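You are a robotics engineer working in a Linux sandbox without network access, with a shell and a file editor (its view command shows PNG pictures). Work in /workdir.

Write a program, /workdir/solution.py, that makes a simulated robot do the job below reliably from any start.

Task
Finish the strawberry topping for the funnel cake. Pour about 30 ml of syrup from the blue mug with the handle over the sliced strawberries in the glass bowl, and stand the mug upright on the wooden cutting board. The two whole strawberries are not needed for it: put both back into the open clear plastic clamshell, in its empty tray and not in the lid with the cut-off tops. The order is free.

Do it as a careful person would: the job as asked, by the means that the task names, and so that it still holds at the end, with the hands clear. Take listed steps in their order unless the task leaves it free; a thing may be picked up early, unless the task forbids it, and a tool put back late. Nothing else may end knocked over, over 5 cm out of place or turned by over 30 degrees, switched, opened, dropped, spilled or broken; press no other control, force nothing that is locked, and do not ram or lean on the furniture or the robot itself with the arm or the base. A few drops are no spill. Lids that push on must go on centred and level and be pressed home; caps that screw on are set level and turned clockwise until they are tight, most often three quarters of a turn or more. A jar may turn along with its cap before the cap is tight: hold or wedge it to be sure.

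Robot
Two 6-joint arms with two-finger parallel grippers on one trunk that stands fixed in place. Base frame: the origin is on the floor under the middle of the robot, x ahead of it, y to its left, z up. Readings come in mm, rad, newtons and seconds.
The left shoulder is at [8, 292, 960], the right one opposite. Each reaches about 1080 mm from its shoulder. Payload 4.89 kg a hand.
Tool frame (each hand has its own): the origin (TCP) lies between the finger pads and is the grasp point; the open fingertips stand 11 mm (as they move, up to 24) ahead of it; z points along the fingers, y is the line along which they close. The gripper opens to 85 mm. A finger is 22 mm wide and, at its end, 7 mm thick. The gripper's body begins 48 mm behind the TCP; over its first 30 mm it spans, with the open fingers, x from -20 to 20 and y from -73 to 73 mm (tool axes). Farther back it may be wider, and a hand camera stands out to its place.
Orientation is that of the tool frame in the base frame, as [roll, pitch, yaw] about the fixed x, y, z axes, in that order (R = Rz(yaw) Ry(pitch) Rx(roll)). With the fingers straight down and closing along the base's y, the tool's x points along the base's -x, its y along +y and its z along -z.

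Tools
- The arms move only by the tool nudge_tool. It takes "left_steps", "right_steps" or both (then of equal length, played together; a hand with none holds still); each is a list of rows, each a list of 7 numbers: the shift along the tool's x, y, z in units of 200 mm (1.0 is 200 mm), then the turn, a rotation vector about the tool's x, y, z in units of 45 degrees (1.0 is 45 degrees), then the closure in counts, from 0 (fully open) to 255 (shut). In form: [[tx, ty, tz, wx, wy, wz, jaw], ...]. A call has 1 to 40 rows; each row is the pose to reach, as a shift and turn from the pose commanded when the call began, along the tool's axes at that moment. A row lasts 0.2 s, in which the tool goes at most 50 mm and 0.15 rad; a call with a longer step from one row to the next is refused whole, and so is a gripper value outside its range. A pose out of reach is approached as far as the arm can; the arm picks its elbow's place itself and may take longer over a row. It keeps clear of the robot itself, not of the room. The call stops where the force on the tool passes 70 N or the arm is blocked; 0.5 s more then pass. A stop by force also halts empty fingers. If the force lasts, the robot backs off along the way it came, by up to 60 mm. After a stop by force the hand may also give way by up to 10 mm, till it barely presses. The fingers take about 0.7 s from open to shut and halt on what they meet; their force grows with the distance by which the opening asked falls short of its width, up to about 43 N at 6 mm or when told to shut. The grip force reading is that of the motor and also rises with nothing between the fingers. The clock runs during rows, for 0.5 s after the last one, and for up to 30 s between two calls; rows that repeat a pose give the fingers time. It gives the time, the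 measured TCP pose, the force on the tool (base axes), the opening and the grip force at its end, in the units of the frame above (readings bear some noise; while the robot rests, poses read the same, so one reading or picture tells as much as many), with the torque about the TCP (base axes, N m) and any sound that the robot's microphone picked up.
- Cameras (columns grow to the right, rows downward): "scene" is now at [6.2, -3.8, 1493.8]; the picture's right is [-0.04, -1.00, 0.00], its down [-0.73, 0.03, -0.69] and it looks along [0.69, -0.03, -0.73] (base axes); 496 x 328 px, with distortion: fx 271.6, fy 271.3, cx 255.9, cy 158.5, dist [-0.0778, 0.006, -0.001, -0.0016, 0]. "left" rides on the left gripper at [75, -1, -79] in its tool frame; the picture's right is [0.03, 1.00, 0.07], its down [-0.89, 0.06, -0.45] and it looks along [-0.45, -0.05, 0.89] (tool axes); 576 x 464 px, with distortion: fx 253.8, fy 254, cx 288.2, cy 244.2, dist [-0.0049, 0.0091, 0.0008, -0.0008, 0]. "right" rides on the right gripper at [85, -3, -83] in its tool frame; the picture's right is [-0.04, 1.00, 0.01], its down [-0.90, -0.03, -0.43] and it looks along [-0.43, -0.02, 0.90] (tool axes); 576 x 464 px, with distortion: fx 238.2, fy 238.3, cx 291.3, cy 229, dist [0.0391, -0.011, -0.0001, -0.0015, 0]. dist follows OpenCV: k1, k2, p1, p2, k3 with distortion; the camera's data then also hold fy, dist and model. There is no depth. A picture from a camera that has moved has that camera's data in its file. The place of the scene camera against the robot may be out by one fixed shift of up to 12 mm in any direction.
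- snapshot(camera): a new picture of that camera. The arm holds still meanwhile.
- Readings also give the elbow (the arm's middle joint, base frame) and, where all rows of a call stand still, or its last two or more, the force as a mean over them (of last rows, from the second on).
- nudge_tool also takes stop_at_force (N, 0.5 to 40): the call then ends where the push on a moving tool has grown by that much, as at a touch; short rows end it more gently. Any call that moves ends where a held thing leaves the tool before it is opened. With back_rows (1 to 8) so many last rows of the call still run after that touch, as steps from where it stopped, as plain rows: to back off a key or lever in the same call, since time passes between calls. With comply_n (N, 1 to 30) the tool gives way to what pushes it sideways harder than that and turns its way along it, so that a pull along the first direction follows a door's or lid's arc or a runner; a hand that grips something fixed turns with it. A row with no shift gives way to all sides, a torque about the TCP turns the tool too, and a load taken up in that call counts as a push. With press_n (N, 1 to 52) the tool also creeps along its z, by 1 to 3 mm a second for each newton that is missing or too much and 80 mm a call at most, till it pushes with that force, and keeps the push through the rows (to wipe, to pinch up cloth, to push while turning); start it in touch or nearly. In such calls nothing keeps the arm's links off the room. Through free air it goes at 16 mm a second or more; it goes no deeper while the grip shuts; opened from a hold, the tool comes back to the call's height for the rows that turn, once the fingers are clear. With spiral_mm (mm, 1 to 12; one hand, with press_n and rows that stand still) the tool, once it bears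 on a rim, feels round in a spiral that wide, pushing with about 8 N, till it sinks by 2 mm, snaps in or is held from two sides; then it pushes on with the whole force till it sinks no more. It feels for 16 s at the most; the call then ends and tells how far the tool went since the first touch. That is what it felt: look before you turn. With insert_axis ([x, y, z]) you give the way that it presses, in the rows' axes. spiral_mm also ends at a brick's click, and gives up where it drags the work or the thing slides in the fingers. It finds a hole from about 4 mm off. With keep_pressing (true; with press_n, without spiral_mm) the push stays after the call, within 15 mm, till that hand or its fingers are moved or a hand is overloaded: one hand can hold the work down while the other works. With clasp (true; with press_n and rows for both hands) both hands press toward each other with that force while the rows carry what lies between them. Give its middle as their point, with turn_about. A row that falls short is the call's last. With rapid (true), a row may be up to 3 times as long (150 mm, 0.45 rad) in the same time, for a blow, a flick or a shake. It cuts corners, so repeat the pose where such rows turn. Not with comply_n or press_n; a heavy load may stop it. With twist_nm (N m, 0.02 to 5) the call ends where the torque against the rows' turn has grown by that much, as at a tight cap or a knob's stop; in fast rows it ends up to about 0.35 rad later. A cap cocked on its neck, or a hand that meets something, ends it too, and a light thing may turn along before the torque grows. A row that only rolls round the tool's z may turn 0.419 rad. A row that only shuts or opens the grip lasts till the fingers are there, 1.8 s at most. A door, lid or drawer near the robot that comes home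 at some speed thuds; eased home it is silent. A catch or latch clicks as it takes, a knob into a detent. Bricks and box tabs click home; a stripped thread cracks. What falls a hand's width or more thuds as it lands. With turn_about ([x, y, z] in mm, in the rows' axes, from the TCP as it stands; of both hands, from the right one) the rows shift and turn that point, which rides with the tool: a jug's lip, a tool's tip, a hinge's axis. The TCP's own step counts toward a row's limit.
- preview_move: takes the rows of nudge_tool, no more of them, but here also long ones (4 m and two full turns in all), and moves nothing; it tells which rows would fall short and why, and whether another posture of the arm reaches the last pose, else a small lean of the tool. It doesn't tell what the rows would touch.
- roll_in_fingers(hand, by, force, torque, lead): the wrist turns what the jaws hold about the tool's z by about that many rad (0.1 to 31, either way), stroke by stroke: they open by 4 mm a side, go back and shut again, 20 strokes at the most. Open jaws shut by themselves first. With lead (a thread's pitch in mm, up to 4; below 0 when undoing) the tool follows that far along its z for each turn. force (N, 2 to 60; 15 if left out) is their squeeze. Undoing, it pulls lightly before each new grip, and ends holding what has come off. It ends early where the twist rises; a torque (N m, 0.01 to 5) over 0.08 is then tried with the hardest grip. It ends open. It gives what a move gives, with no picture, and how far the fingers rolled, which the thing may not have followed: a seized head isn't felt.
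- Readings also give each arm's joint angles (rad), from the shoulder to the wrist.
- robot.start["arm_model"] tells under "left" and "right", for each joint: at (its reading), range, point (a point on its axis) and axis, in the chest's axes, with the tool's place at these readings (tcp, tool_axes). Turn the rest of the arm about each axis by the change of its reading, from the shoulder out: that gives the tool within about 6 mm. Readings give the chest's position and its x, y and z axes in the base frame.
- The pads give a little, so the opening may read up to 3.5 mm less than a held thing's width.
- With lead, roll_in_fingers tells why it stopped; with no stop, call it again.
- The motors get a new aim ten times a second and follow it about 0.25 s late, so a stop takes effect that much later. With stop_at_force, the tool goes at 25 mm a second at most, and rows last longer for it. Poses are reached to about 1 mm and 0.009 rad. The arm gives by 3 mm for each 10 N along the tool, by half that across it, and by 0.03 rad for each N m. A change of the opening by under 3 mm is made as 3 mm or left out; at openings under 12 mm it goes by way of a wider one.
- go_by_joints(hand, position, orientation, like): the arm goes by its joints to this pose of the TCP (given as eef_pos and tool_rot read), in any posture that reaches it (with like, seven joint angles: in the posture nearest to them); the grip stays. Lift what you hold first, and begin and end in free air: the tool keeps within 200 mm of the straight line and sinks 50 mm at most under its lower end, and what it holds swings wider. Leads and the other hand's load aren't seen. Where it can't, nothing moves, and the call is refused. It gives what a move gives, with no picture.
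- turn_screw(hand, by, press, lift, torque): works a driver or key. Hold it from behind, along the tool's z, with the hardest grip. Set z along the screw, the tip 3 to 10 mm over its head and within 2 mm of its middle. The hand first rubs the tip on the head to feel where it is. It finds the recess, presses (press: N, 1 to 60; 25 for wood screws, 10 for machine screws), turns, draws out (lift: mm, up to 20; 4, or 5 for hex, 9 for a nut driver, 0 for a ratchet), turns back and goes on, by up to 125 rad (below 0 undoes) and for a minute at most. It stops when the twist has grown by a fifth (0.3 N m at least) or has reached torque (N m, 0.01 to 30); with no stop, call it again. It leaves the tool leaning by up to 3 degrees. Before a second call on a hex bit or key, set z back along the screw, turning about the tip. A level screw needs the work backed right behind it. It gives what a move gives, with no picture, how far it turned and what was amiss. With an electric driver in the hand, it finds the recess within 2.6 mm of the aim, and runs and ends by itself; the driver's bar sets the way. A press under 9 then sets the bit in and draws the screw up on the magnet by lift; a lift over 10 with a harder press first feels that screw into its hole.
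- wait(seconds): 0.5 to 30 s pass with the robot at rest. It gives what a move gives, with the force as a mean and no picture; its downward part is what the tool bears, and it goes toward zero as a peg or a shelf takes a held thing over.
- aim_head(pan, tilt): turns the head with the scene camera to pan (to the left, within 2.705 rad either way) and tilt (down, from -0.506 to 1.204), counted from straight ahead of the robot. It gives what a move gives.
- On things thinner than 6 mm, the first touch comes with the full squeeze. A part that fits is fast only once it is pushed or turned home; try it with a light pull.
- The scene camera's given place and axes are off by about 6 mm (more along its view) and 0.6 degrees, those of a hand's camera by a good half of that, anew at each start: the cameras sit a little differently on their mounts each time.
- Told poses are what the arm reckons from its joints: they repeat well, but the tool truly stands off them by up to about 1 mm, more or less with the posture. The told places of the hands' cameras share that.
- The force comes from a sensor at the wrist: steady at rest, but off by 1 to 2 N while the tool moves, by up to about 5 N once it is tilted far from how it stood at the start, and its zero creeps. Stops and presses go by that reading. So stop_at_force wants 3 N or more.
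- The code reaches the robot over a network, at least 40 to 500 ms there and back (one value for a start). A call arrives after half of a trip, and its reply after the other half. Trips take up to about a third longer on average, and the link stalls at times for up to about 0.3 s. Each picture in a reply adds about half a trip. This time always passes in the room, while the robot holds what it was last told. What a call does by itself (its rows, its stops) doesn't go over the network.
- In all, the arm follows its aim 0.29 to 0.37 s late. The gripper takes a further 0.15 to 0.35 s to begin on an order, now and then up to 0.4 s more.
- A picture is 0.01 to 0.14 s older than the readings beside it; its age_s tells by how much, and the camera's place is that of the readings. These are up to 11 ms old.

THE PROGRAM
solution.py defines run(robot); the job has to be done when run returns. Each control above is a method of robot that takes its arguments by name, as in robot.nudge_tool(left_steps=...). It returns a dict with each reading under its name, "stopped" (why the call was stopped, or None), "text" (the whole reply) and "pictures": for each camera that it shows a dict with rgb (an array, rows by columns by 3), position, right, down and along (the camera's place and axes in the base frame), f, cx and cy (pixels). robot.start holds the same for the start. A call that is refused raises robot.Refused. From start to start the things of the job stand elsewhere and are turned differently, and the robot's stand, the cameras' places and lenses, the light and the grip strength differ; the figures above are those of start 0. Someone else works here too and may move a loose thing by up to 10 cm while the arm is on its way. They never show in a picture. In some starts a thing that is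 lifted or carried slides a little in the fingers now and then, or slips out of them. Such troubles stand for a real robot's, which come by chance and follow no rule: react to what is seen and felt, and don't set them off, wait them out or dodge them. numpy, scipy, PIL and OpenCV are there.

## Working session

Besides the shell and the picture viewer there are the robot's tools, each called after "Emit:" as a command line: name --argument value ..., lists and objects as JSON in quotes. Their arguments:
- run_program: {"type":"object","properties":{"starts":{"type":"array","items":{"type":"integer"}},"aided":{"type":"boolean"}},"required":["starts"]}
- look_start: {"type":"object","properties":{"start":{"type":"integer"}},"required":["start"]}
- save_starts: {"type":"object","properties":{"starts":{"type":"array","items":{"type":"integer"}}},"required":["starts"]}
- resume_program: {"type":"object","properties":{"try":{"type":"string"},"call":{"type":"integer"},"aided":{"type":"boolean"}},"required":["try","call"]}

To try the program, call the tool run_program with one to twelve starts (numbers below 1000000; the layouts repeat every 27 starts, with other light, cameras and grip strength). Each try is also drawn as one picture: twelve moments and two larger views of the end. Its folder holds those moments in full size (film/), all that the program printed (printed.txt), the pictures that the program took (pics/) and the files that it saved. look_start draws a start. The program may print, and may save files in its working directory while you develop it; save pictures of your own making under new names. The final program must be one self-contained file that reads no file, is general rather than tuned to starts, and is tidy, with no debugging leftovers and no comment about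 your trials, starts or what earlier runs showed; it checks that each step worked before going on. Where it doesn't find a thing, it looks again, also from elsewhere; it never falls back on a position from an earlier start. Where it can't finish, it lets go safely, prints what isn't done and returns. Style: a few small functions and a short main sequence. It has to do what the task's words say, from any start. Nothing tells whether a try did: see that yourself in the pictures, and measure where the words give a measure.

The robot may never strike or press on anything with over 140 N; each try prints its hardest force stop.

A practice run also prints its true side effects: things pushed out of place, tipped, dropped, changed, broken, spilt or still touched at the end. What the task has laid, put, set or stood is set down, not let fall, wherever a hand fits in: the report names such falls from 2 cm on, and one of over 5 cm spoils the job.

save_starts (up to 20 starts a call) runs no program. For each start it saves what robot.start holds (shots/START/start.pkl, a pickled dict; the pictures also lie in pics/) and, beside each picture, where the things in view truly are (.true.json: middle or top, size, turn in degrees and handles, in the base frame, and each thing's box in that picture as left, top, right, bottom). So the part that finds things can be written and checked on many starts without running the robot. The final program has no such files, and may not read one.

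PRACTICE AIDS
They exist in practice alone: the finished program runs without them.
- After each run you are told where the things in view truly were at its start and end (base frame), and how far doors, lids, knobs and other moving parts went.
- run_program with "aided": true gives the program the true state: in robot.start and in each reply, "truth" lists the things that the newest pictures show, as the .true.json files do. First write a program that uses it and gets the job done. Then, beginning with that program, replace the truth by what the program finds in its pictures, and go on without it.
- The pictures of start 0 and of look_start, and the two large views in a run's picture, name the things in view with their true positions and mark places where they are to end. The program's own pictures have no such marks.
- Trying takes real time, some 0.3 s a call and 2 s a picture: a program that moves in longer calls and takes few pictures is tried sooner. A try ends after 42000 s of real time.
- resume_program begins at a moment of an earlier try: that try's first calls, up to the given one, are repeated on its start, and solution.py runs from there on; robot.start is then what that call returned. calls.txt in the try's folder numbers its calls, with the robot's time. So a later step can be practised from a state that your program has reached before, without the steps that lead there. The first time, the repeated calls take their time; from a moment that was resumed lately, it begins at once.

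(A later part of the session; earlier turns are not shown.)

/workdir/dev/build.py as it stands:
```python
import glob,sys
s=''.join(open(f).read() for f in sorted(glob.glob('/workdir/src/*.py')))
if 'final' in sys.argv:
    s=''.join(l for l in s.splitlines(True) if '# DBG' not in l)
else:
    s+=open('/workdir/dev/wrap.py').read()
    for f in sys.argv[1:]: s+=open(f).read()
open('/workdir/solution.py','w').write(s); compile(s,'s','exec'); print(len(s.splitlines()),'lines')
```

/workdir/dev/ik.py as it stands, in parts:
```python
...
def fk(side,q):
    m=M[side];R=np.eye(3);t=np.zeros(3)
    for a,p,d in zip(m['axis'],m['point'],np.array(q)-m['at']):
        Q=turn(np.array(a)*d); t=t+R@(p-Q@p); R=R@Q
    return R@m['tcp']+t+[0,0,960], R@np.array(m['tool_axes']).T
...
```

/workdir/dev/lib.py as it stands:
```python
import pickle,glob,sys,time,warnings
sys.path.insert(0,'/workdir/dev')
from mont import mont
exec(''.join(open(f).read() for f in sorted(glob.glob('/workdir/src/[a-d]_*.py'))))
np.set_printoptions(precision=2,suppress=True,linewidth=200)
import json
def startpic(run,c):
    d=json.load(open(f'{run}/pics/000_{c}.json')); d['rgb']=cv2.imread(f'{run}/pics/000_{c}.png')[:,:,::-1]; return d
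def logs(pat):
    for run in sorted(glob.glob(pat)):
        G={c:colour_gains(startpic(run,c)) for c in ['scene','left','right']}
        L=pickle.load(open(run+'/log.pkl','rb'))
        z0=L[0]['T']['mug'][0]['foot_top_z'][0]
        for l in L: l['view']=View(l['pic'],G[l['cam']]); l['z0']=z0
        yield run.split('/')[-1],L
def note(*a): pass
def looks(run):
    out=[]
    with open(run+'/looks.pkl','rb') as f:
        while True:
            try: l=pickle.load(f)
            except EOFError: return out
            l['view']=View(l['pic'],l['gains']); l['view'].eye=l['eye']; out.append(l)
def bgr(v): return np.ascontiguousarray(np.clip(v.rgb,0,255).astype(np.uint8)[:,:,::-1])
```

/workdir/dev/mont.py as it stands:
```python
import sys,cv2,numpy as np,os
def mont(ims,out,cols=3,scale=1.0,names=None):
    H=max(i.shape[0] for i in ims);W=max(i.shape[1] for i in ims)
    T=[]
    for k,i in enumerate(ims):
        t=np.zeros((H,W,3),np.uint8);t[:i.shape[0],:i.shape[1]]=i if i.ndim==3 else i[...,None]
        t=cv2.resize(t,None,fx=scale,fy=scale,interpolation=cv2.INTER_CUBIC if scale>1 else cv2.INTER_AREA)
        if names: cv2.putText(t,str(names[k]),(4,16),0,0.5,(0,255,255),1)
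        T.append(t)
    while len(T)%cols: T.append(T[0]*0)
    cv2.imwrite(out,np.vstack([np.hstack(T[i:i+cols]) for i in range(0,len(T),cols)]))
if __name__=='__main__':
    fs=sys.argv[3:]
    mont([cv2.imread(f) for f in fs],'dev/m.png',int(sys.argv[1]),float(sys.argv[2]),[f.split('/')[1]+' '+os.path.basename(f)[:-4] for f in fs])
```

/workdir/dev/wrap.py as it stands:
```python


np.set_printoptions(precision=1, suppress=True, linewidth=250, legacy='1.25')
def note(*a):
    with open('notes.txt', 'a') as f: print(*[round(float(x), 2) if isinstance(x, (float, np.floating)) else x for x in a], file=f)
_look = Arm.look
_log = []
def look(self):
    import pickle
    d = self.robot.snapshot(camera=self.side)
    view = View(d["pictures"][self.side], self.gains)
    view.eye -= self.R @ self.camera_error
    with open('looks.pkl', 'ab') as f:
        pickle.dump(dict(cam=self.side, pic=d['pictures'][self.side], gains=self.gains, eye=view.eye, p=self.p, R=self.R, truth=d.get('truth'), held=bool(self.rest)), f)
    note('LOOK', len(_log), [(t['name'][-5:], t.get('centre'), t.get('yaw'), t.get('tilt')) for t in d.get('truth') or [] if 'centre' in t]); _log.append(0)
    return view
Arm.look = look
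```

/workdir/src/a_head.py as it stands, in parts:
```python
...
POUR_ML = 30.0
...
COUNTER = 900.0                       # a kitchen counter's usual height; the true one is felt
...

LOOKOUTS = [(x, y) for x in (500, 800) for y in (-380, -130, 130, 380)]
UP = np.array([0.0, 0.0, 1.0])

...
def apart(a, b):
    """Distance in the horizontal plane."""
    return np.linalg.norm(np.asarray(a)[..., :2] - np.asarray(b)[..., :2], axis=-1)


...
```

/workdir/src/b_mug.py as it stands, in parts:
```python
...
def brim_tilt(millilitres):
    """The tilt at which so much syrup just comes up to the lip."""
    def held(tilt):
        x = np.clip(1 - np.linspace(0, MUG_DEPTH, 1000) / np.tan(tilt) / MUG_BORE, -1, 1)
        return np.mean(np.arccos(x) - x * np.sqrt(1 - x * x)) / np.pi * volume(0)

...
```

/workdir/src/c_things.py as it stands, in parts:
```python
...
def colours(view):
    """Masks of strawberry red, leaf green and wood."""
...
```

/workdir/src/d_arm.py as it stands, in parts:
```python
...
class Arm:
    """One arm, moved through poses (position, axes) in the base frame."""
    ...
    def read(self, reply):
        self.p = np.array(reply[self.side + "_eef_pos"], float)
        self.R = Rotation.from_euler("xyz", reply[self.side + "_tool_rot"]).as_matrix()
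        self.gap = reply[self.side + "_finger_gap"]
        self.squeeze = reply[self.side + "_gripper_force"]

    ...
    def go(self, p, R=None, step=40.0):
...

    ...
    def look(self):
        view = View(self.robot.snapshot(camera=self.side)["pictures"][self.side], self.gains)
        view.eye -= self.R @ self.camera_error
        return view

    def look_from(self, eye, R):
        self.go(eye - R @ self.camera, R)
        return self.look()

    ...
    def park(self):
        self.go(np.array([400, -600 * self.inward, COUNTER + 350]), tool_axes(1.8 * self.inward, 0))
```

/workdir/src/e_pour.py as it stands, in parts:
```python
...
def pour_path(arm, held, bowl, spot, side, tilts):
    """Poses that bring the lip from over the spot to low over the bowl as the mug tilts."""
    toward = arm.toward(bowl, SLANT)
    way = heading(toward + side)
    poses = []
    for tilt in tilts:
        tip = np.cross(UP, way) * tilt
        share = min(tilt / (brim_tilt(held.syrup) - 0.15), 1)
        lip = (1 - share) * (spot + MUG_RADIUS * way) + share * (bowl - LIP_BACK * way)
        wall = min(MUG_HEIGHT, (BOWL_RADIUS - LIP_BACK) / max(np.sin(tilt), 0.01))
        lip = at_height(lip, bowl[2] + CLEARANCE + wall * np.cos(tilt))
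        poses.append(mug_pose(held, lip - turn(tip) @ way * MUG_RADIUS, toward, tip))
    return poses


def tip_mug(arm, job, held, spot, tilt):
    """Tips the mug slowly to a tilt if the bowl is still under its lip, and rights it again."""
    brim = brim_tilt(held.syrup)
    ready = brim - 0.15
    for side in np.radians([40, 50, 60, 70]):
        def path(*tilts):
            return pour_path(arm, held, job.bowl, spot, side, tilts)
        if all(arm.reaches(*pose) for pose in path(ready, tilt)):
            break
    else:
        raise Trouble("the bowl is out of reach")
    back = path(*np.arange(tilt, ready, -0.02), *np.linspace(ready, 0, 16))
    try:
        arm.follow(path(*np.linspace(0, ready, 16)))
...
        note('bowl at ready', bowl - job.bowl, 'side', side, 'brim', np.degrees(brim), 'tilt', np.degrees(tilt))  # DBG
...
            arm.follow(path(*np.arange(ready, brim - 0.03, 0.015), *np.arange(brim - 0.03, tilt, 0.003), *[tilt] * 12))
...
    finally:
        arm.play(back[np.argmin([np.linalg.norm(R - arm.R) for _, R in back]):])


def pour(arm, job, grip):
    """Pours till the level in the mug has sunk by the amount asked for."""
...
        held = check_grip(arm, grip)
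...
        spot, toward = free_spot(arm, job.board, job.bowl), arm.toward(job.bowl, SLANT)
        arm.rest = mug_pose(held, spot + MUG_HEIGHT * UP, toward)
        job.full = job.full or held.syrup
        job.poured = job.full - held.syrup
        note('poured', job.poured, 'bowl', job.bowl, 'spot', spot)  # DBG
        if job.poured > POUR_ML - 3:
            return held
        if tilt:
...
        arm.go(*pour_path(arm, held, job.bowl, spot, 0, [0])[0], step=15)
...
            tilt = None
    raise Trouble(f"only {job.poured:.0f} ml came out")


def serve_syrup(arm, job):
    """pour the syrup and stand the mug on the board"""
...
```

View /workdir/dev/m.png

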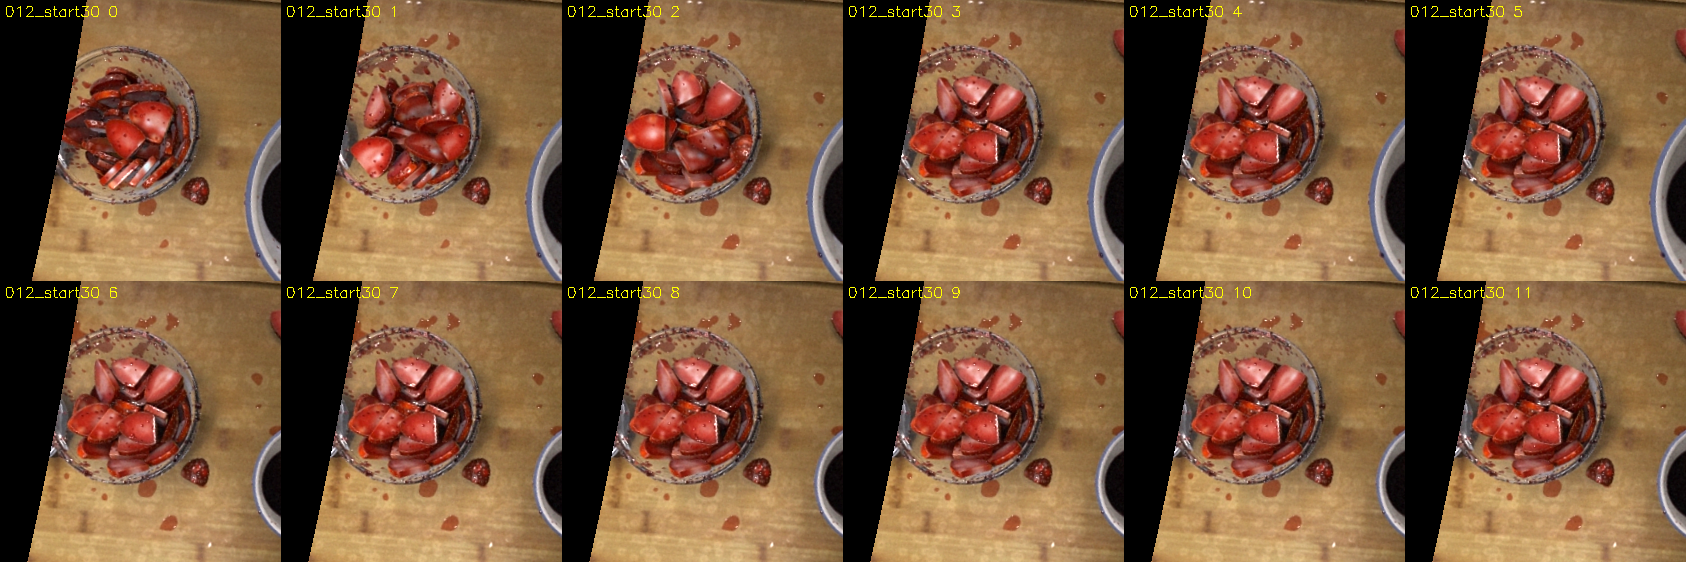

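```bash
cd /workdir && grep "LOOK [08] " runs/011_start30/notes.txt runs/012_start30/notes.txt | cut -c1-900; python3 - <<'E'
s=open('src/e_pour.py').read()
s=s.replace('''    lag, tilt = 0.005, None
    for _ in range(6):
''','''    for extra in np.arange(0.006, 0.07, 0.01):
''').replace('''        if tilt:
            lag = tilt - brim_tilt(held.syrup)
        tilt = brim_tilt(job.full - POUR_ML) + lag
''','').replace('''        if not tip_mug(arm, job, held, spot, tilt):
            tilt = None
''','''        tip_mug(arm, job, held, spot, brim_tilt(job.full - POUR_ML) + extra)
''').replace('''        in_place = apart(bowl, job.bowl) < 25
        if in_place:
''','''        if apart(bowl, job.bowl) < 25:
''').replace('''        return in_place
''','').replace('POUR_ML - 3','POUR_ML - 4').replace('np.radians([40, 50, 60, 70])','np.radians([58, 70])')
s=s.replace('CLEARANCE + wall * np.cos(tilt))','CLEARANCE + max(wall * np.cos(tilt), 26))').replace('tilt, 0.003)','tilt, POUR_STEP)')
open('src/e_pour.py','w').write(s)
s=open('src/a_head.py').read()
s=s.replace('''
LOOKOUTS''','''POUR_STEP = 0.003                     # tilt in each row while the syrup runs

LOOKOUTS''')
open('src/a_head.py','w').write(s)
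E
cat > dev/x2.py <<'E'

def run(robot):
    left, right = Arm(robot, "left"), Arm(robot, "right")
    job = SimpleNamespace(counter=COUNTER, board=None, bowl=None, tray=None, full=None, poured=0.0)
    left.park()
    serve_syrup(right, job)
    right.go(right.p + 60 * UP)
    right.look_from(job.bowl + 230 * UP, right.R)
    for k in range(4):
        robot.wait(seconds=10); right.look()
    right.park()
E
python3 dev/build.py dev/x2.py
```

```text
runs/011_start30/notes.txt:LOOK 0 [('mug', [446.0, -458.0, 950.0], -139.0, 0), (' bowl', [772.0, -117.0, 946.0], -95.0, 0), ('berry', [494.0, 22.0, 915.0], -95.0, 85), ('shell', [1097.0, 326.0, 921.0], -50.0, 0), ('berry', [574.0, 364.0, 923.0], 0.0, 0), ('slice', [799.0, -122.0, 973.0], -161.0, 90), ('slice', [786.0, -128.0, 962.0], 122.0, 2), ('slice', [810.0, -108.0, 963.0], 81.0, 1), ('slice', [734.0, -154.0, 966.0], -126.0, 63), ('slice', [758.0, -149.0, 961.0], 6.0, 28), ('slice', [769.0, -112.0, 962.0], -87.0, 18), ('slice', [778.0, -150.0, 958.0], -37.0, 23), ('slice', [796.0, -146.0, 956.0], -52.0, 30), ('slice', [803.0, -105.0, 957.0], 0.0, 1), ('slice', [740.0, -134.0, 959.0], 63.0, 11)]
runs/011_start30/notes.txt:LOOK 8 [('mug', [800.0, -188.0, 1028.0], -118.0, 45), (' bowl', [772.0, -117.0, 946.0], -95.0, 0), ('berry', [494.0, 22.0, 915.0], -95.0, 85), ('shell', [1097.0, 326.0, 921.0], -50.0, 0), ('berry', [574.0, 364.0, 923.0], 0.0, 0), ('slice', [799.0, -121.0, 972.0], -158.0, 90), ('slice', [786.0, -128.0, 961.0], 124.0, 3), ('slice', [780.0, -152.0, 957.0], -39.0, 25), ('slice', [795.0, -146.0, 955.0], -50.0, 34), ('slice', [759.0, -151.0, 959.0], 3.0, 28), ('slice', [810.0, -109.0, 962.0], 81.0, 1), ('slice', [807.0, -129.0, 950.0], -43.0, 11), ('slice', [769.0, -112.0, 962.0], -87.0, 18), ('slice', [735.0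, -153.0, 966.0], -126.0, 70), ('slice', [803.0, -105.0, 957.0], -1.0, 1)]
runs/012_start30/notes.txt:LOOK 0 [('mug', [704.0, -280.0, 1032.0], -111.0, 1), (' bowl', [772.0, -116.0, 946.0], -95.0, 0), ('berry', [494.0, 22.0, 915.0], -95.0, 85), ('shell', [1097.0, 326.0, 921.0], -50.0, 0), ('berry', [574.0, 364.0, 923.0], 0.0, 0), ('slice', [754.0, -156.0, 945.0], -177.0, 57), ('slice', [723.0, -164.0, 925.0], -117.0, 0), ('slice', [733.0, -136.0, 951.0], -74.0, 112), ('slice', [779.0, -158.0, 945.0], -143.0, 56), ('slice', [769.0, -149.0, 939.0], 30.0, 129), ('slice', [737.0, -124.0, 945.0], 136.0, 101), ('slice', [765.0, -138.0, 938.0], 111.0, 129), ('slice', [782.0, -132.0, 955.0], 157.0, 164), ('slice', [736.0, -115.0, 948.0], 135.0, 106), ('slice', [766.0, -114.0, 957.0], 121.0, 168)]
runs/012_start30/notes.txt:LOOK 8 [('mug', [703.0, -279.0, 968.0], -111.0, 0), (' bowl', [772.0, -116.0, 946.0], -95.0, 0), ('berry', [494.0, 22.0, 915.0], -95.0, 85), ('shell', [1097.0, 326.0, 921.0], -50.0, 0), ('berry', [574.0, 364.0, 923.0], 0.0, 0), ('slice', [757.0, -157.0, 945.0], 173.0, 56), ('slice', [723.0, -164.0, 925.0], -117.0, 0), ('slice', [764.0, -149.0, 945.0], 1.0, 114), ('slice', [738.0, -134.0, 941.0], -134.0, 133), ('slice', [781.0, -153.0, 938.0], -88.0, 45), ('slice', [794.0, -141.0, 953.0], -124.0, 156), ('slice', [770.0, -132.0, 943.0], 66.0, 74), ('slice', [760.0, -120.0, 948.0], 176.0, 164), ('slice', [726.0, -109.0, 954.0], -64.0, 65), ('slice', [791.0, -139.0, 948.0], -119.0, 156)]
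899 lines
```

Emit:
run_program --starts '[30,33,35,42,54,55,56,58]' --aided true

```text
start 30: the program ran to its end; ended at 145 s after 59 calls; force stops 0; side effects: none; picture: runs/013_start30/film.png
truly, at the start (base frame, mm): mug middle [446.0, -458.0, 950.0], turned -139.0 degrees; glass bowl middle [772.0, -117.0, 946.0], turned -95.0 degrees; cutting board top [683.0, -138.0, 920.0], turned -95.0 degrees; strawberry middle [494.0, 22.0, 915.0], turned -95.0 degrees; strawberry clamshell middle [1097.0, 326.0, 921.0], turned -50.0 degrees; strawberry middle [574.0, 364.0, 923.0], turned 0.0 degrees
truly, at the end (base frame, mm): mug middle [702.0, -279.0, 968.0], turned -111.0 degrees; glass bowl middle [772.0, -117.0, 946.0], turned -95.0 degrees; cutting board top [683.0, -138.0, 920.0], turned -95.0 degrees; strawberry middle [494.0, 22.0, 915.0], turned -95.0 degrees; strawberry clamshell middle [1097.0, 326.0, 921.0], turned -50.0 degrees; strawberry middle [574.0, 364.0, 923.0], turned 0.0 degrees; teaspoon middle [592.0, -481.0, 909.0], turned 22.0 degrees
truly, parts that move: top utensil unit drawer slides from 0 (shut) to 475 (open) mm: 0 at the start, 0 to 0 on the way, 0 at the end; second utensil unit drawer slides from 0 (shut) to 475 (open) mm: 0 at the start, 0 to 0 on the way, 0 at the end
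Poured 30 ml; the mug stands on the board.

start 33: the program ran to its end; ended at 144 s after 59 calls; force stops 0; side effects: none; picture: runs/013_start33/film.png
truly, at the start (base frame, mm): mug middle [495.0, -182.0, 951.0], turned -175.0 degrees; glass bowl middle [868.0, -136.0, 947.0], turned -86.0 degrees; cutting board top [783.0, -171.0, 922.0], turned -86.0 degrees; strawberry middle [572.0, -40.0, 917.0], turned -86.0 degrees; strawberry clamshell middle [854.0, 290.0, 922.0], turned -101.0 degrees; strawberry middle [671.0, 219.0, 925.0], turned -112.0 degrees; strawberry slice middle [836.0, -178.0, 968.0], turned -118.0 degrees; strawberry slice middle [827.0, -136.0, 962.0], turned 4.0 degrees; strawberry slice middle [836.0, -119.0, 960.0], turned 161.0 degrees; strawberry slice middle [859.0, -171.0, 962.0], turned 14.0 degrees
truly, at the end (base frame, mm): mug middle [763.0, -281.0, 969.0], turned -144.0 degrees; glass bowl middle [868.0, -136.0, 947.0], turned -87.0 degrees; cutting board top [783.0, -171.0, 922.0], turned -86.0 degrees; strawberry middle [572.0, -40.0, 917.0], turned -86.0 degrees; strawberry clamshell middle [854.0, 290.0, 922.0], turned -101.0 degrees; strawberry middle [671.0, 219.0, 925.0], turned -112.0 degrees
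Poured 36 ml; the mug stands on the board.

start 35: the program ran to its end; ended at 163 s after 59 calls; force stops 0; side effects: none; picture: runs/013_start35/film.png
truly, at the start (base frame, mm): mug middle [605.0, -447.0, 952.0], turned -27.0 degrees; glass bowl middle [868.0, -143.0, 948.0], turned -93.0 degrees; cutting board top [780.0, -168.0, 922.0], turned -93.0 degrees; strawberry middle [586.0, -13.0, 917.0], turned -93.0 degrees; strawberry clamshell middle [945.0, 225.0, 923.0], turned 10.0 degrees; strawberry middle [723.0, 133.0, 925.0], turned -145.0 degrees; strawberry slice middle [832.0, -181.0, 968.0], turned -124.0 degrees
truly, at the end (base frame, mm): mug middle [785.0, -248.0, 970.0], turned 28.0 degrees; glass bowl middle [868.0, -143.0, 948.0], turned -93.0 degrees; cutting board top [780.0, -168.0, 922.0], turned -93.0 degrees; strawberry middle [586.0, -13.0, 917.0], turned -93.0 degrees; strawberry clamshell middle [945.0, 225.0, 923.0], turned 10.0 degrees; strawberry middle [723.0, 133.0, 925.0], turned -145.0 degrees
truly, parts that move: top utensil unit drawer slides from 0 (shut) to 475 (open) mm: 0 at the start, 0 to 0 on the way, 0 at the end; second utensil unit drawer slides from 0 (shut) to 475 (open) mm: 0 at the start, 0 to 0 on the way, 0 at the end
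Poured 29 ml; the mug stands on the board.

start 42: the program ran to its end; ended at 174 s after 70 calls; force stops 0; side effects: none; picture: runs/013_start42/film.png
truly, at the start (base frame, mm): mug middle [464.0, -487.0, 955.0], turned -179.0 degrees; glass bowl middle [820.0, -184.0, 951.0], turned -89.0 degrees; cutting board top [734.0, -214.0, 925.0], turned -89.0 degrees; strawberry middle [530.0, -72.0, 920.0], turned -89.0 degrees; strawberry clamshell middle [828.0, 155.0, 926.0], turned 93.0 degrees; strawberry middle [463.0, 103.0, 928.0], turned 83.0 degrees
truly, at the end (base frame, mm): mug middle [715.0, -351.0, 973.0], turned -133.0 degrees; glass bowl middle [820.0, -184.0, 951.0], turned -89.0 degrees; cutting board top [734.0, -214.0, 925.0], turned -89.0 degrees; strawberry middle [530.0, -72.0, 920.0], turned -89.0 degrees; strawberry clamshell middle [828.0, 155.0, 926.0], turned 93.0 degrees; strawberry middle [463.0, 103.0, 928.0], turned 83.0 degrees
truly, parts that move: top utensil unit drawer slides from 0 (shut) to 475 (open) mm: 0 at the start, 0 to 0 on the way, 0 at the end
Poured 33 ml; the mug stands on the board.

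start 54: the program crashed; ended at 45 s after 25 calls; force stops 0; side effects: none; picture: runs/013_start54/film.png
truly, at the start (base frame, mm): mug middle [547.0, -404.0, 950.0], turned -129.0 degrees; glass bowl middle [888.0, -92.0, 946.0], turned -89.0 degrees; cutting board top [802.0, -123.0, 920.0], turned -89.0 degrees; strawberry middle [598.0, 18.0, 915.0], turned -89.0 degrees; strawberry clamshell middle [1086.0, 354.0, 921.0], turned 104.0 degrees; strawberry middle [588.0, 357.0, 923.0], turned 79.0 degrees
truly, at the end (base frame, mm): mug middle [673.0, -324.0, 950.0], turned -124.0 degrees; glass bowl middle [891.0, -91.0, 946.0], turned -89.0 degrees; cutting board top [805.0, -123.0, 920.0], turned -89.0 degrees; strawberry middle [598.0, 18.0, 915.0], turned -89.0 degrees; strawberry clamshell middle [1086.0, 354.0, 921.0], turned 104.0 degrees; strawberry middle [588.0, 357.0, 923.0], turned 79.0 degrees; strawberry slice middle [857.0, -132.0, 966.0], turned -119.0 degrees; teaspoon middle [808.0, -468.0, 909.0], turned -22.0 degrees; strawberry slice middle [860.0, -113.0, 958.0], turned 70.0 degrees; strawberry slice middle [882.0, -127.0, 959.0], turned 11.0 degrees; strawberry slice middle [850.0, -89.0, 959.0], turned -4.0 degrees; strawberry slice middle [902.0, -125.0, 957.0], turned -32.0 degrees; strawberry slice middle [858.0, -88.0, 945.0], turned 165.0 degrees; strawberry slice middle [875.0, -92.0, 956.0], turned 0.0 degrees; strawberry slice middle [887.0, -87.0, 962.0], turned -81.0 degrees; strawberry slice middle [861.0, -73.0, 958.0], turned 159.0 degrees
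truly, parts that move: top utensil unit drawer slides from 0 (shut) to 475 (open) mm: 0 at the start, 0 to 0 on the way, 0 at the end
Traceback (most recent call last):
  File "solution.py", line 894, in run
    serve_syrup(right, job)
    ~~~~~~~~~~~^^^^^^^^^^^^
  File "solution.py", line 664, in serve_syrup
    carry_to_board(arm, job)
    ~~~~~~~~~~~~~~^^^^^^^^^^
  File "solution.py", line 601, in carry_to_board
    arm.go(at_height(arm.p, above[2]), R, step=15)
    ~~~~~~^^^^^^^^^^^^^^^^^^^^^^^^^^^^^^^^^^^^^^^^
  File "solution.py", line 420, in go
    self.follow(self.line(p, R, step))
    ~~~~~~~~~~~^^^^^^^^^^^^^^^^^^^^^^^
  File "solution.py", line 417, in follow
    raise Trouble(stopped or "a place is out of reach")
<run_path>.Trouble: stopped in row 3 (right hand): the held thing left the tool; the commanded pose is now the measured one

start 55: the program ran to its end; ended at 152 s after 59 calls; force stops 0; side effects: none; picture: runs/013_start55/film.png
truly, at the start (base frame, mm): mug middle [634.0, -481.0, 939.0], turned -90.0 degrees; glass bowl middle [863.0, -68.0, 935.0], turned -87.0 degrees; cutting board top [778.0, -102.0, 910.0], turned -87.0 degrees; strawberry middle [569.0, 32.0, 904.0], turned -87.0 degrees; strawberry clamshell middle [688.0, 274.0, 910.0], turned 116.0 degrees; strawberry middle [407.0, 223.0, 913.0], turned -158.0 degrees
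truly, at the end (base frame, mm): mug middle [795.0, -229.0, 957.0], turned -61.0 degrees; glass bowl middle [863.0, -69.0, 935.0], turned -87.0 degrees; cutting board top [778.0, -102.0, 910.0], turned -87.0 degrees; strawberry middle [569.0, 32.0, 904.0], turned -87.0 degrees; strawberry clamshell middle [688.0, 274.0, 910.0], turned 116.0 degrees; strawberry middle [407.0, 223.0, 913.0], turned -158.0 degrees; strawberry top middle [562.0, 383.0, 904.0], turned 99.0 degrees; strawberry top middle [586.0, 390.0, 913.0], turned 81.0 degrees
truly, parts that move: top utensil unit drawer slides from 0 (shut) to 475 (open) mm: 0 at the start, 0 to 0 on the way, 0 at the end; second utensil unit drawer slides from 0 (shut) to 475 (open) mm: 0 at the start, 0 to 0 on the way, 0 at the end
Poured 35 ml; the mug stands on the board.

start 56: the program crashed; ended at 55 s after 29 calls; force stops 0; side effects: mug is still touched; picture: runs/013_start56/film.png
truly, at the start (base frame, mm): mug middle [414.0, -450.0, 944.0], turned 93.0 degrees; glass bowl middle [796.0, -201.0, 940.0], turned -97.0 degrees; cutting board top [706.0, -221.0, 914.0], turned -97.0 degrees; strawberry middle [522.0, -54.0, 909.0], turned -97.0 degrees; strawberry clamshell middle [1033.0, 179.0, 915.0], turned 19.0 degrees; strawberry middle [525.0, 52.0, 917.0], turned 3.0 degrees; strawberry slice middle [757.0, -237.0, 960.0], turned -128.0 degrees; strawberry slice middle [755.0, -194.0, 954.0], turned -7.0 degrees; strawberry slice middle [780.0, -234.0, 955.0], turned 4.0 degrees; strawberry slice middle [779.0, -200.0, 950.0], turned -8.0 degrees; strawberry slice middle [768.0, -179.0, 952.0], turned 150.0 degrees; strawberry slice middle [793.0, -197.0, 956.0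], turned -89.0 degrees; strawberry slice middle [801.0, -235.0, 952.0], turned -39.0 degrees; strawberry slice middle [783.0, -166.0, 946.0], turned -54.0 degrees; strawberry slice middle [810.0, -213.0, 956.0], turned 120.0 degrees; strawberry slice middle [823.0, -207.0, 967.0], turned -162.0 degrees
truly, at the end (base frame, mm): mug middle [720.0, -28.0, 1026.0], turned 62.0 degrees; glass bowl middle [796.0, -201.0, 940.0], turned -97.0 degrees; cutting board top [706.0, -221.0, 914.0], turned -97.0 degrees; strawberry middle [522.0, -54.0, 909.0], turned -97.0 degrees; strawberry clamshell middle [1033.0, 179.0, 915.0], turned 19.0 degrees; strawberry middle [525.0, 52.0, 917.0], turned 3.0 degrees; strawberry slice middle [783.0, -167.0, 945.0], turned -50.0 degrees; strawberry slice middle [799.0, -174.0, 953.0], turned 104.0 degrees; tablespoon middle [855.0, -108.0, 925.0], turned 175.0 degrees; strawberry slice middle [763.0, -194.0, 939.0], turned 157.0 degrees; strawberry slice middle [822.0, -207.0, 966.0], turned -165.0 degrees; strawberry slice middle [827.0, -191.0, 951.0], turned -2.0 degrees; strawberry slice middle [757.0, -237.0, 960.0], turned -127.0 degrees; strawberry slice middle [810.0, -213.0, 956.0], turned 123.0 degrees; cutting board middle [788.0, -205.0, 905.0], turned -97.0 degrees
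truly, parts that move: top utensil unit drawer slides from 0 (shut) to 475 (open) mm: 0 at the start, 0 to 0 on the way, 0 at the end
Traceback (most recent call last):
  File "solution.py", line 894, in run
    serve_syrup(right, job)
    ~~~~~~~~~~~^^^^^^^^^^^^
  File "solution.py", line 665, in serve_syrup
    held = pour(arm, job, grip)
  File "solution.py", line 646, in pour
    job.bowl = see_bowl(arm.look().without(arm.p + arm.R @ held.top, MUG_RADIUS), job.bowl, job.counter)
               ~~~~~~~~^^^^^^^^^^^^^^^^^^^^^^^^^^^^^^^^^^^^^^^^^^^^^^^^^^^^^^^^^^^^^^^^^^^^^^^^^^^^^^^^^
  File "solution.py", line 471, in see_bowl
    raise Trouble("the bowl is not in sight")
<run_path>.Trouble: the bowl is not in sight

start 58: the program ran to its end; ended at 152 s after 61 calls; force stops 0; side effects: none; picture: runs/013_start58/film.png
truly, at the start (base frame, mm): mug middle [519.0, -262.0, 941.0], turned 169.0 degrees; glass bowl middle [819.0, -244.0, 936.0], turned -95.0 degrees; cutting board top [730.0, -265.0, 911.0], turned -95.0 degrees; strawberry middle [542.0, -104.0, 906.0], turned -95.0 degrees; strawberry clamshell middle [927.0, 220.0, 912.0], turned -133.0 degrees; strawberry middle [473.0, 27.0, 914.0], turned 144.0 degrees
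truly, at the end (base frame, mm): mug middle [733.0, -365.0, 959.0], turned 66.0 degrees; glass bowl middle [819.0, -244.0, 936.0], turned -95.0 degrees; cutting board top [730.0, -265.0, 911.0], turned -95.0 degrees; strawberry middle [542.0, -104.0, 906.0], turned -95.0 degrees; strawberry clamshell middle [927.0, 220.0, 912.0], turned -133.0 degrees; strawberry middle [473.0, 27.0, 914.0], turned 144.0 degrees
Poured 36 ml; the mug stands on the board.
```

```bash
cd /workdir; for r in runs/013*; do echo $r; grep -E "^grip|poured|ready|^board|^counter|camera error" $r/notes.txt; done; tail -8 runs/013_start54/notes.txt | cut -c1-200; python3 - <<'E'
import sys; sys.path.insert(0,'dev')
from lib import *
ims=[];names=[]
for r in sorted(glob.glob('runs/013*')):
    v=looks(r)[0]['view']; rd,g,w=colours(v)
    im=bgr(v); im[w]=im[w]//2+np.uint8([120,0,0]); im[rd]=[0,0,255]; im[g]=[0,255,0]
    ims.append(im);names.append(r[-2:])
mont(ims,'dev/m.png',4,0.75,names)
E
```

```text
runs/013_start30
board [ 769.3 -119.1  918. ] 391.57 539.01 99.3
board [ 769.5 -119.3  920.2] 389.52 535.99 98.33
counter 902.2 bowl [ 773.3 -117.7  970.2] spot [ 709.3 -265.1  918. ]
camera error [ 3.9  4.5 -5.4] [ 459.6 -446.6  997.2]
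grip [-0.1 -0.2 -0.1] [-0.1 -0.2 -0.1] ml 119.86
poured 0.0 bowl [ 770.1 -111.6  970.2] spot [ 709.5 -263.3  920.2]
bowl at ready [ 0.8 -7.7  0. ] side 1.01 brim 59.58 tilt 65.21
grip [-0.1 -0.2 -0.3] [-0.3 -1.8 -0.2] ml 89.43
poured 30.43 bowl [ 775.4 -114.8  970.2] spot [ 709.5 -263.3  920.2]
runs/013_start33
board [ 854.4 -137.   918. ] 382.03 521.43 88.09
board [ 853.9 -136.8  921.9] 378.29 516.15 87.82
counter 903.9 bowl [ 860.7 -138.1  971.9] spot [ 778.4 -273.   918. ]
camera error [-1.5 -4.2 -3.6] [ 513.5 -180.7  998.9]
grip [-0.3 -0.2  0.6] [0.1 0.  0. ] ml 133.39
poured 0.0 bowl [ 868.9 -135.5  971.9] spot [ 781.9 -270.8  921.9]
bowl at ready [ 1.1 -4.5  0. ] side 1.01 brim 57.34 tilt 62.76
grip [-0.1 -0.3  0.2] [0.1 0.1 0.1] ml 96.93
poured 36.46 bowl [ 866.2 -138.7  971.9] spot [ 777.9 -270.8  921.9]
runs/013_start35
board [ 860.  -132.8  918. ] 374.82 509.29 85.04
board [ 859.4 -132.9  922.2] 370.81 504.3 84.1
counter 904.2 bowl [ 867.2 -141.6  972.2] spot [ 766.  -258.8  918. ]
camera error [2.5 1.2 0.5] [ 588.6 -439.7  999.2]
grip [-1.2  0.4  0.7] [ 0.  -0.4  0. ] ml 134.57
poured 0.0 bowl [ 868.6 -142.9  972.2] spot [ 765.4 -256.9  922.2]
bowl at ready [-2.2 -3.   0. ] side 1.01 brim 57.15 tilt 62.55
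grip [-1.3  0.2  1.9] [ 0.3 -1.9  0.2] ml 105.11
poured 29.46 bowl [ 875.9 -144.6  972.2] spot [ 767.4 -256.9  922.2]
runs/013_start42
board [ 805.1 -186.2  918. ] 384.1 539.8 96.02
board [ 805.2 -185.4  925.6] 375.92 528.73 94.0
counter 907.6 bowl [ 814.6 -189.   975.6] spot [ 725.1 -344.2  918. ]
camera error [ 1.9 -0.5 -8.7] [ 481.5 -486.7 1002.6]
grip [-3.4  0.2  4. ] [-0.1 -0.8 -0. ] ml 150.04
poured 0.0 bowl [ 818.6 -178.5  975.6] spot [ 727.2 -339.4  925.6]
bowl at ready [ 1.2 -8.1  0. ] side 1.01 brim 54.66 tilt 59.89
grip [-1.   0.1  7.3] [-0.1  0.2 -0.1] ml 129.0
poured 21.04 bowl [ 829.1 -175.7  975.6] spot [ 727.2 -339.4  925.6]
bowl at ready [  3.6 -14.1   0. ] side 1.01 brim 58.06 tilt 60.46
grip [-2.3  0.1 11.3] [-0.2 -2.6 -0.2] ml 117.24
poured 32.79 bowl [ 829.2 -175.4  975.6] spot [ 727.2 -339.4  925.6]
runs/013_start54
board [882.7 -95.  918. ] 391.54 539.96 101.07
board [882.  -95.3 921. ] 389.08 535.69 100.0
counter 903.0 bowl [888.8 -91.3 971. ] spot [ 800.7 -245.   918. ]
camera error [ 4.5 -0.2 -6.3] [ 558.4 -390.5  998. ]
runs/013_start55
board [855.4 -70.2 918. ] 371.67 511.96 94.02
board [856.5 -68.9 910.2] 378.71 521.8 96.52
counter 892.2 bowl [863.1 -66.2 960.2] spot [ 787.4 -212.2  918. ]
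camera error [1.3 0.1 0.6] [ 634.1 -462.5  987.2]
grip [-0.1  0.1 -0.2] [-0.1  0.  -0.1] ml 127.64
poured 0.0 bowl [861.2 -62.4 960.2] spot [ 786.5 -214.9  910.2]
bowl at ready [ 3.8 -8.5  0. ] side 1.01 brim 58.28 tilt 63.78
grip [-0.2  0.1  0.2] [-0.  -0.4 -0. ] ml 92.43
poured 35.21 bowl [869.3 -61.2 960.2] spot [ 786.5 -214.9  910.2]
runs/013_start56
board [ 804.1 -154.2  918. ] 374.75 425.45 66.75
board [ 804.2 -154.4  914.5] 377.87 429.02 67.88
counter 896.5 bowl [ 797.7 -200.1  964.5] spot [712.1 -44.2 918. ]
camera error [ 5.9  2.4 -2.3] [ 414.7 -467.9  991.5]
grip [ 0.1 -0.   0. ] [0.3 0.1 0.2] ml 118.53
runs/013_start58
board [ 806.4 -248.1  918. ] 374.31 515.83 99.86
board [ 806.4 -245.8  910.9] 381.14 525.02 101.27
counter 892.9 bowl [ 813.  -243.   960.9] spot [ 726.4 -382.1  918. ]
camera error [-1.2 -3.   0.4] [ 536.  -265.3  987.9]
grip [-0.2  0.1  3.6] [-0.4  1.5 -0.3] ml 132.05
poured 0.0 bowl [ 815.2 -237.9  960.9] spot [ 726.4 -381.8  910.9]
bowl at ready [ 6.3 -9.9  0. ] side 1.01 brim 57.56 tilt 62.99
grip [0.7 0.2 4.9] [-0.4  2.7 -0.2] ml 96.29
poured 35.76 bowl [ 820.  -242.2  960.9] spot [ 726.4 -381.8  910.9]
right at [ 558.8 -390.6  974.2] err [-0.1  0.   0.1] 78.9 44.2 [-0.517, -0.035, 0.0, 2.187, 2.183, 0.963, 1.627] [0.0, -0.4, 0.5] None
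LOOK 5 [('mug', [547.0, -405.0, 950.0], -129.0, 0), (' bowl', [888.0, -92.0, 946.0], -89.0, 0), ('berry', [598.0, 18.0, 915.0], -89.0, 85), ('shell', [1086.0, 354.0, 921.0], 104.0, 0), ('berry', [588.
fit_mug [ 559.5 -391.3  997.9] [ 0.4 -0.1] 54.29 86 105
right at [ 558.1 -390.   989.4] err [-0.7  0.6  0.2] 78.9 44.6 [-0.517, -0.061, 0.0, 2.164, 2.138, 0.963, 1.628] [0.3, 0.1, -4.5] None
right at [ 558.3 -389.5  989. ] err [ 0.2  0.5 -0.4] 78.9 43.9 [-0.504, 0.03, 0.0, 2.016, 1.857, 0.988, 1.236] [0.1, 0.3, -4.5] None
right at [ 558.8 -391.2 1008.9] err [ 0.5 -1.7 -0.1] 78.9 44.2 [-0.508, 0.005, 0.0, 1.984, 1.806, 0.986, 1.243] [-0.1, 0.1, -5.2] None
right at [ 698.1 -305.3 1013.2] err [-1.3  0.4  4.3] 78.9 42.3 [-0.257, 0.318, 0.0, 1.644, 1.932, 0.962, 1.553] [-9.0, -1.3, 9.7] None
right at [ 699.3 -305.4 1041.1] err [  1.2  -0.1 -14.9] 38.7 1.5 [-0.255, 0.286, 0.0, 1.614, 1.895, 0.962, 1.545] [-0.1, 0.6, -0.4] stopped in row 3 (right hand): the held thing left the tool; the com
```

View /workdir/dev/m.png

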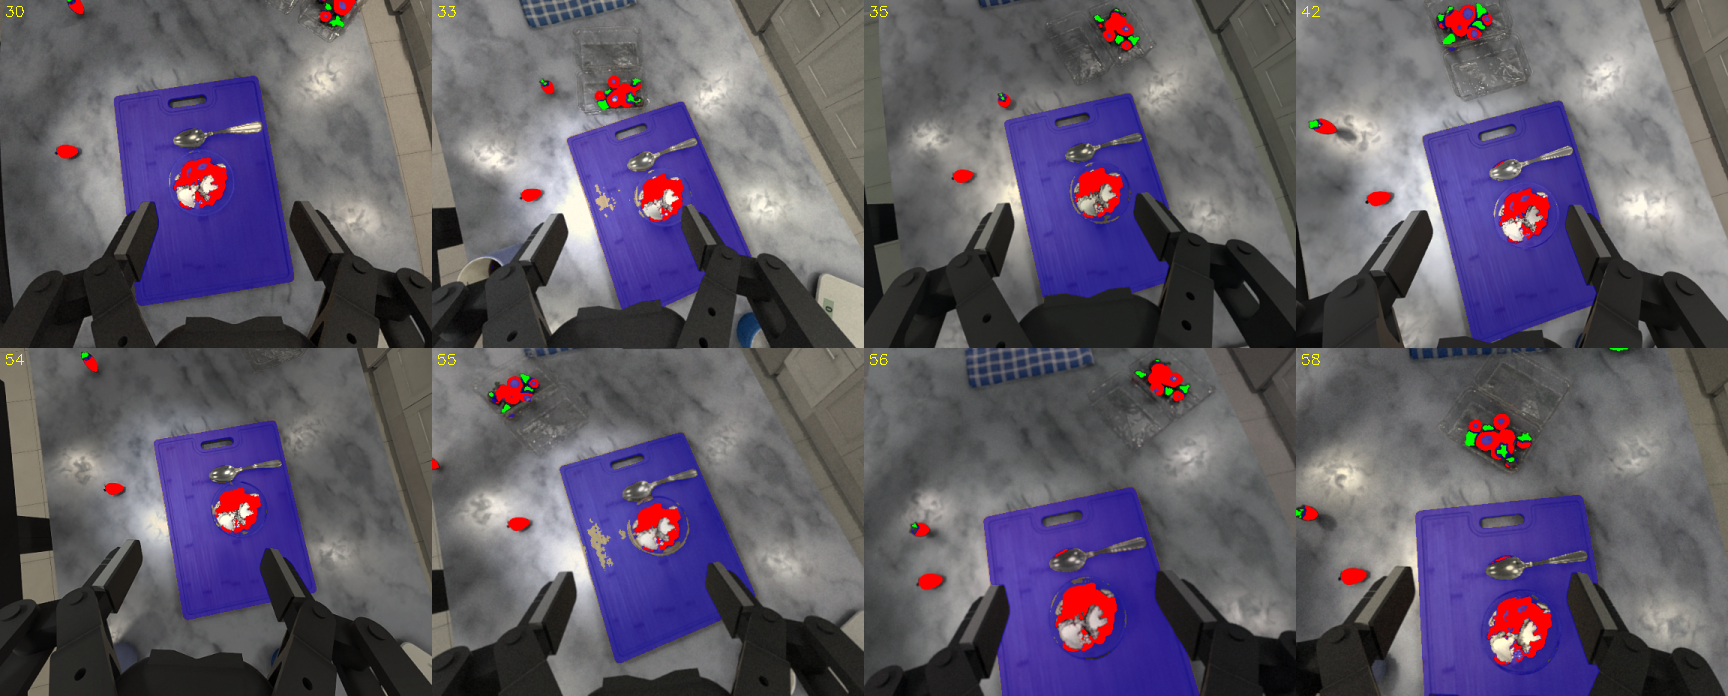

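```bash
cd /workdir && ls -ld --time-style=full-iso runs/01[0-3]* | awk '{print $7,$9}' | cut -c1-8,19- | tr '\n' ' '; cat > dev/t9.py <<'E'
from ik import *
import re
for r in sorted(glob.glob(sys.argv[1])):
    o=[];ax=None
    for l in open(r+'/notes.txt'):
        if l.startswith('fit_mug'): o.append('d'+l.split(']')[2].split()[0])
        if l.startswith('bowl at'): o.append('want'+l.split()[-1])
        if l.startswith('right at'):
            q=eval(re.findall(r'\[[^\]]*\]',l)[2]); p,R=fk('right',q); gap=float(l.split(']')[2].split()[0])
            if ax is None and gap<82: ax=R.T@UP
            if ax is not None and gap<82:
                t=np.degrees(np.arccos((R@ax)[2]))
                if t>20: o.append(f'T{t:.2f}')
    print(r[-2:],*o)
E
python3 dev/t9.py 'runs/01[13]*' 2>/dev/null
```

```text
09:54:56 runs/010_start30 10:13:25 runs/010_start33 10:07:25 runs/010_start34 10:13:16 runs/010_start35 10:07:08 runs/010_start36 09:57:24 runs/010_start37 09:27:26 runs/010_start38 10:17:03 runs/010_start39 10:15:25 runs/010_start40 09:51:33 runs/010_start41 10:19:59 runs/010_start42 09:18:21 runs/010_start43 12:53:12 runs/011_start30 11:48:39 runs/011_start43 15:49:57 runs/012_start30 17:15:02 runs/013_start30 17:06:11 runs/013_start33 17:36:19 runs/013_start35 17:48:01 runs/013_start42 16:02:04 runs/013_start54 17:27:54 runs/013_start55 16:03:47 runs/013_start56 17:22:51 runs/013_start58 30 d56.61 d56.89 d57.17 d57.39 d56.77 T50.39 want64.96 T62.88 T65.07 d58.0 T56.72 want69.43 T68.57 T74.30 T74.56 d72.78 d71.15
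43 d54.54 d54.54 d54.37 d54.02 d53.58 T48.68 want62.73 T60.81 T62.39 d61.14 d59.77
30 d56.86 d57.35 d57.11 d57.5 d57.03 T50.59 want65.21 T63.30 T64.75 d64.89 d63.14
33 d53.83 d53.99 d53.56 d54.22 d53.54 T48.87 want62.76 T60.87 T63.16 d62.96 d62.41
35 d51.94 d52.38 d51.97 d52.32 d53.23 T48.22 want62.55 T61.00 T62.84 d60.84 d60.84
42 d48.92 d49.27 d49.16 d49.19 d49.24 T45.56 want59.89 T58.11 T59.48 d54.67 T48.68 want60.46 T60.31 T60.47 d57.71 d57.31
54 d53.54 d54.31 d53.96 d54.29
55 d55.88 d55.49 d55.4 d55.57 d55.02 T49.51 want63.78 T61.43 T63.88 d64.12 d63.51
56 d55.7 d55.76 d56.35 d56.55 d57.38
58 d55.16 d54.85 d54.66 d54.54 d53.88 T48.21 want62.99 T60.60 T62.52 d63.12 d61.8
```

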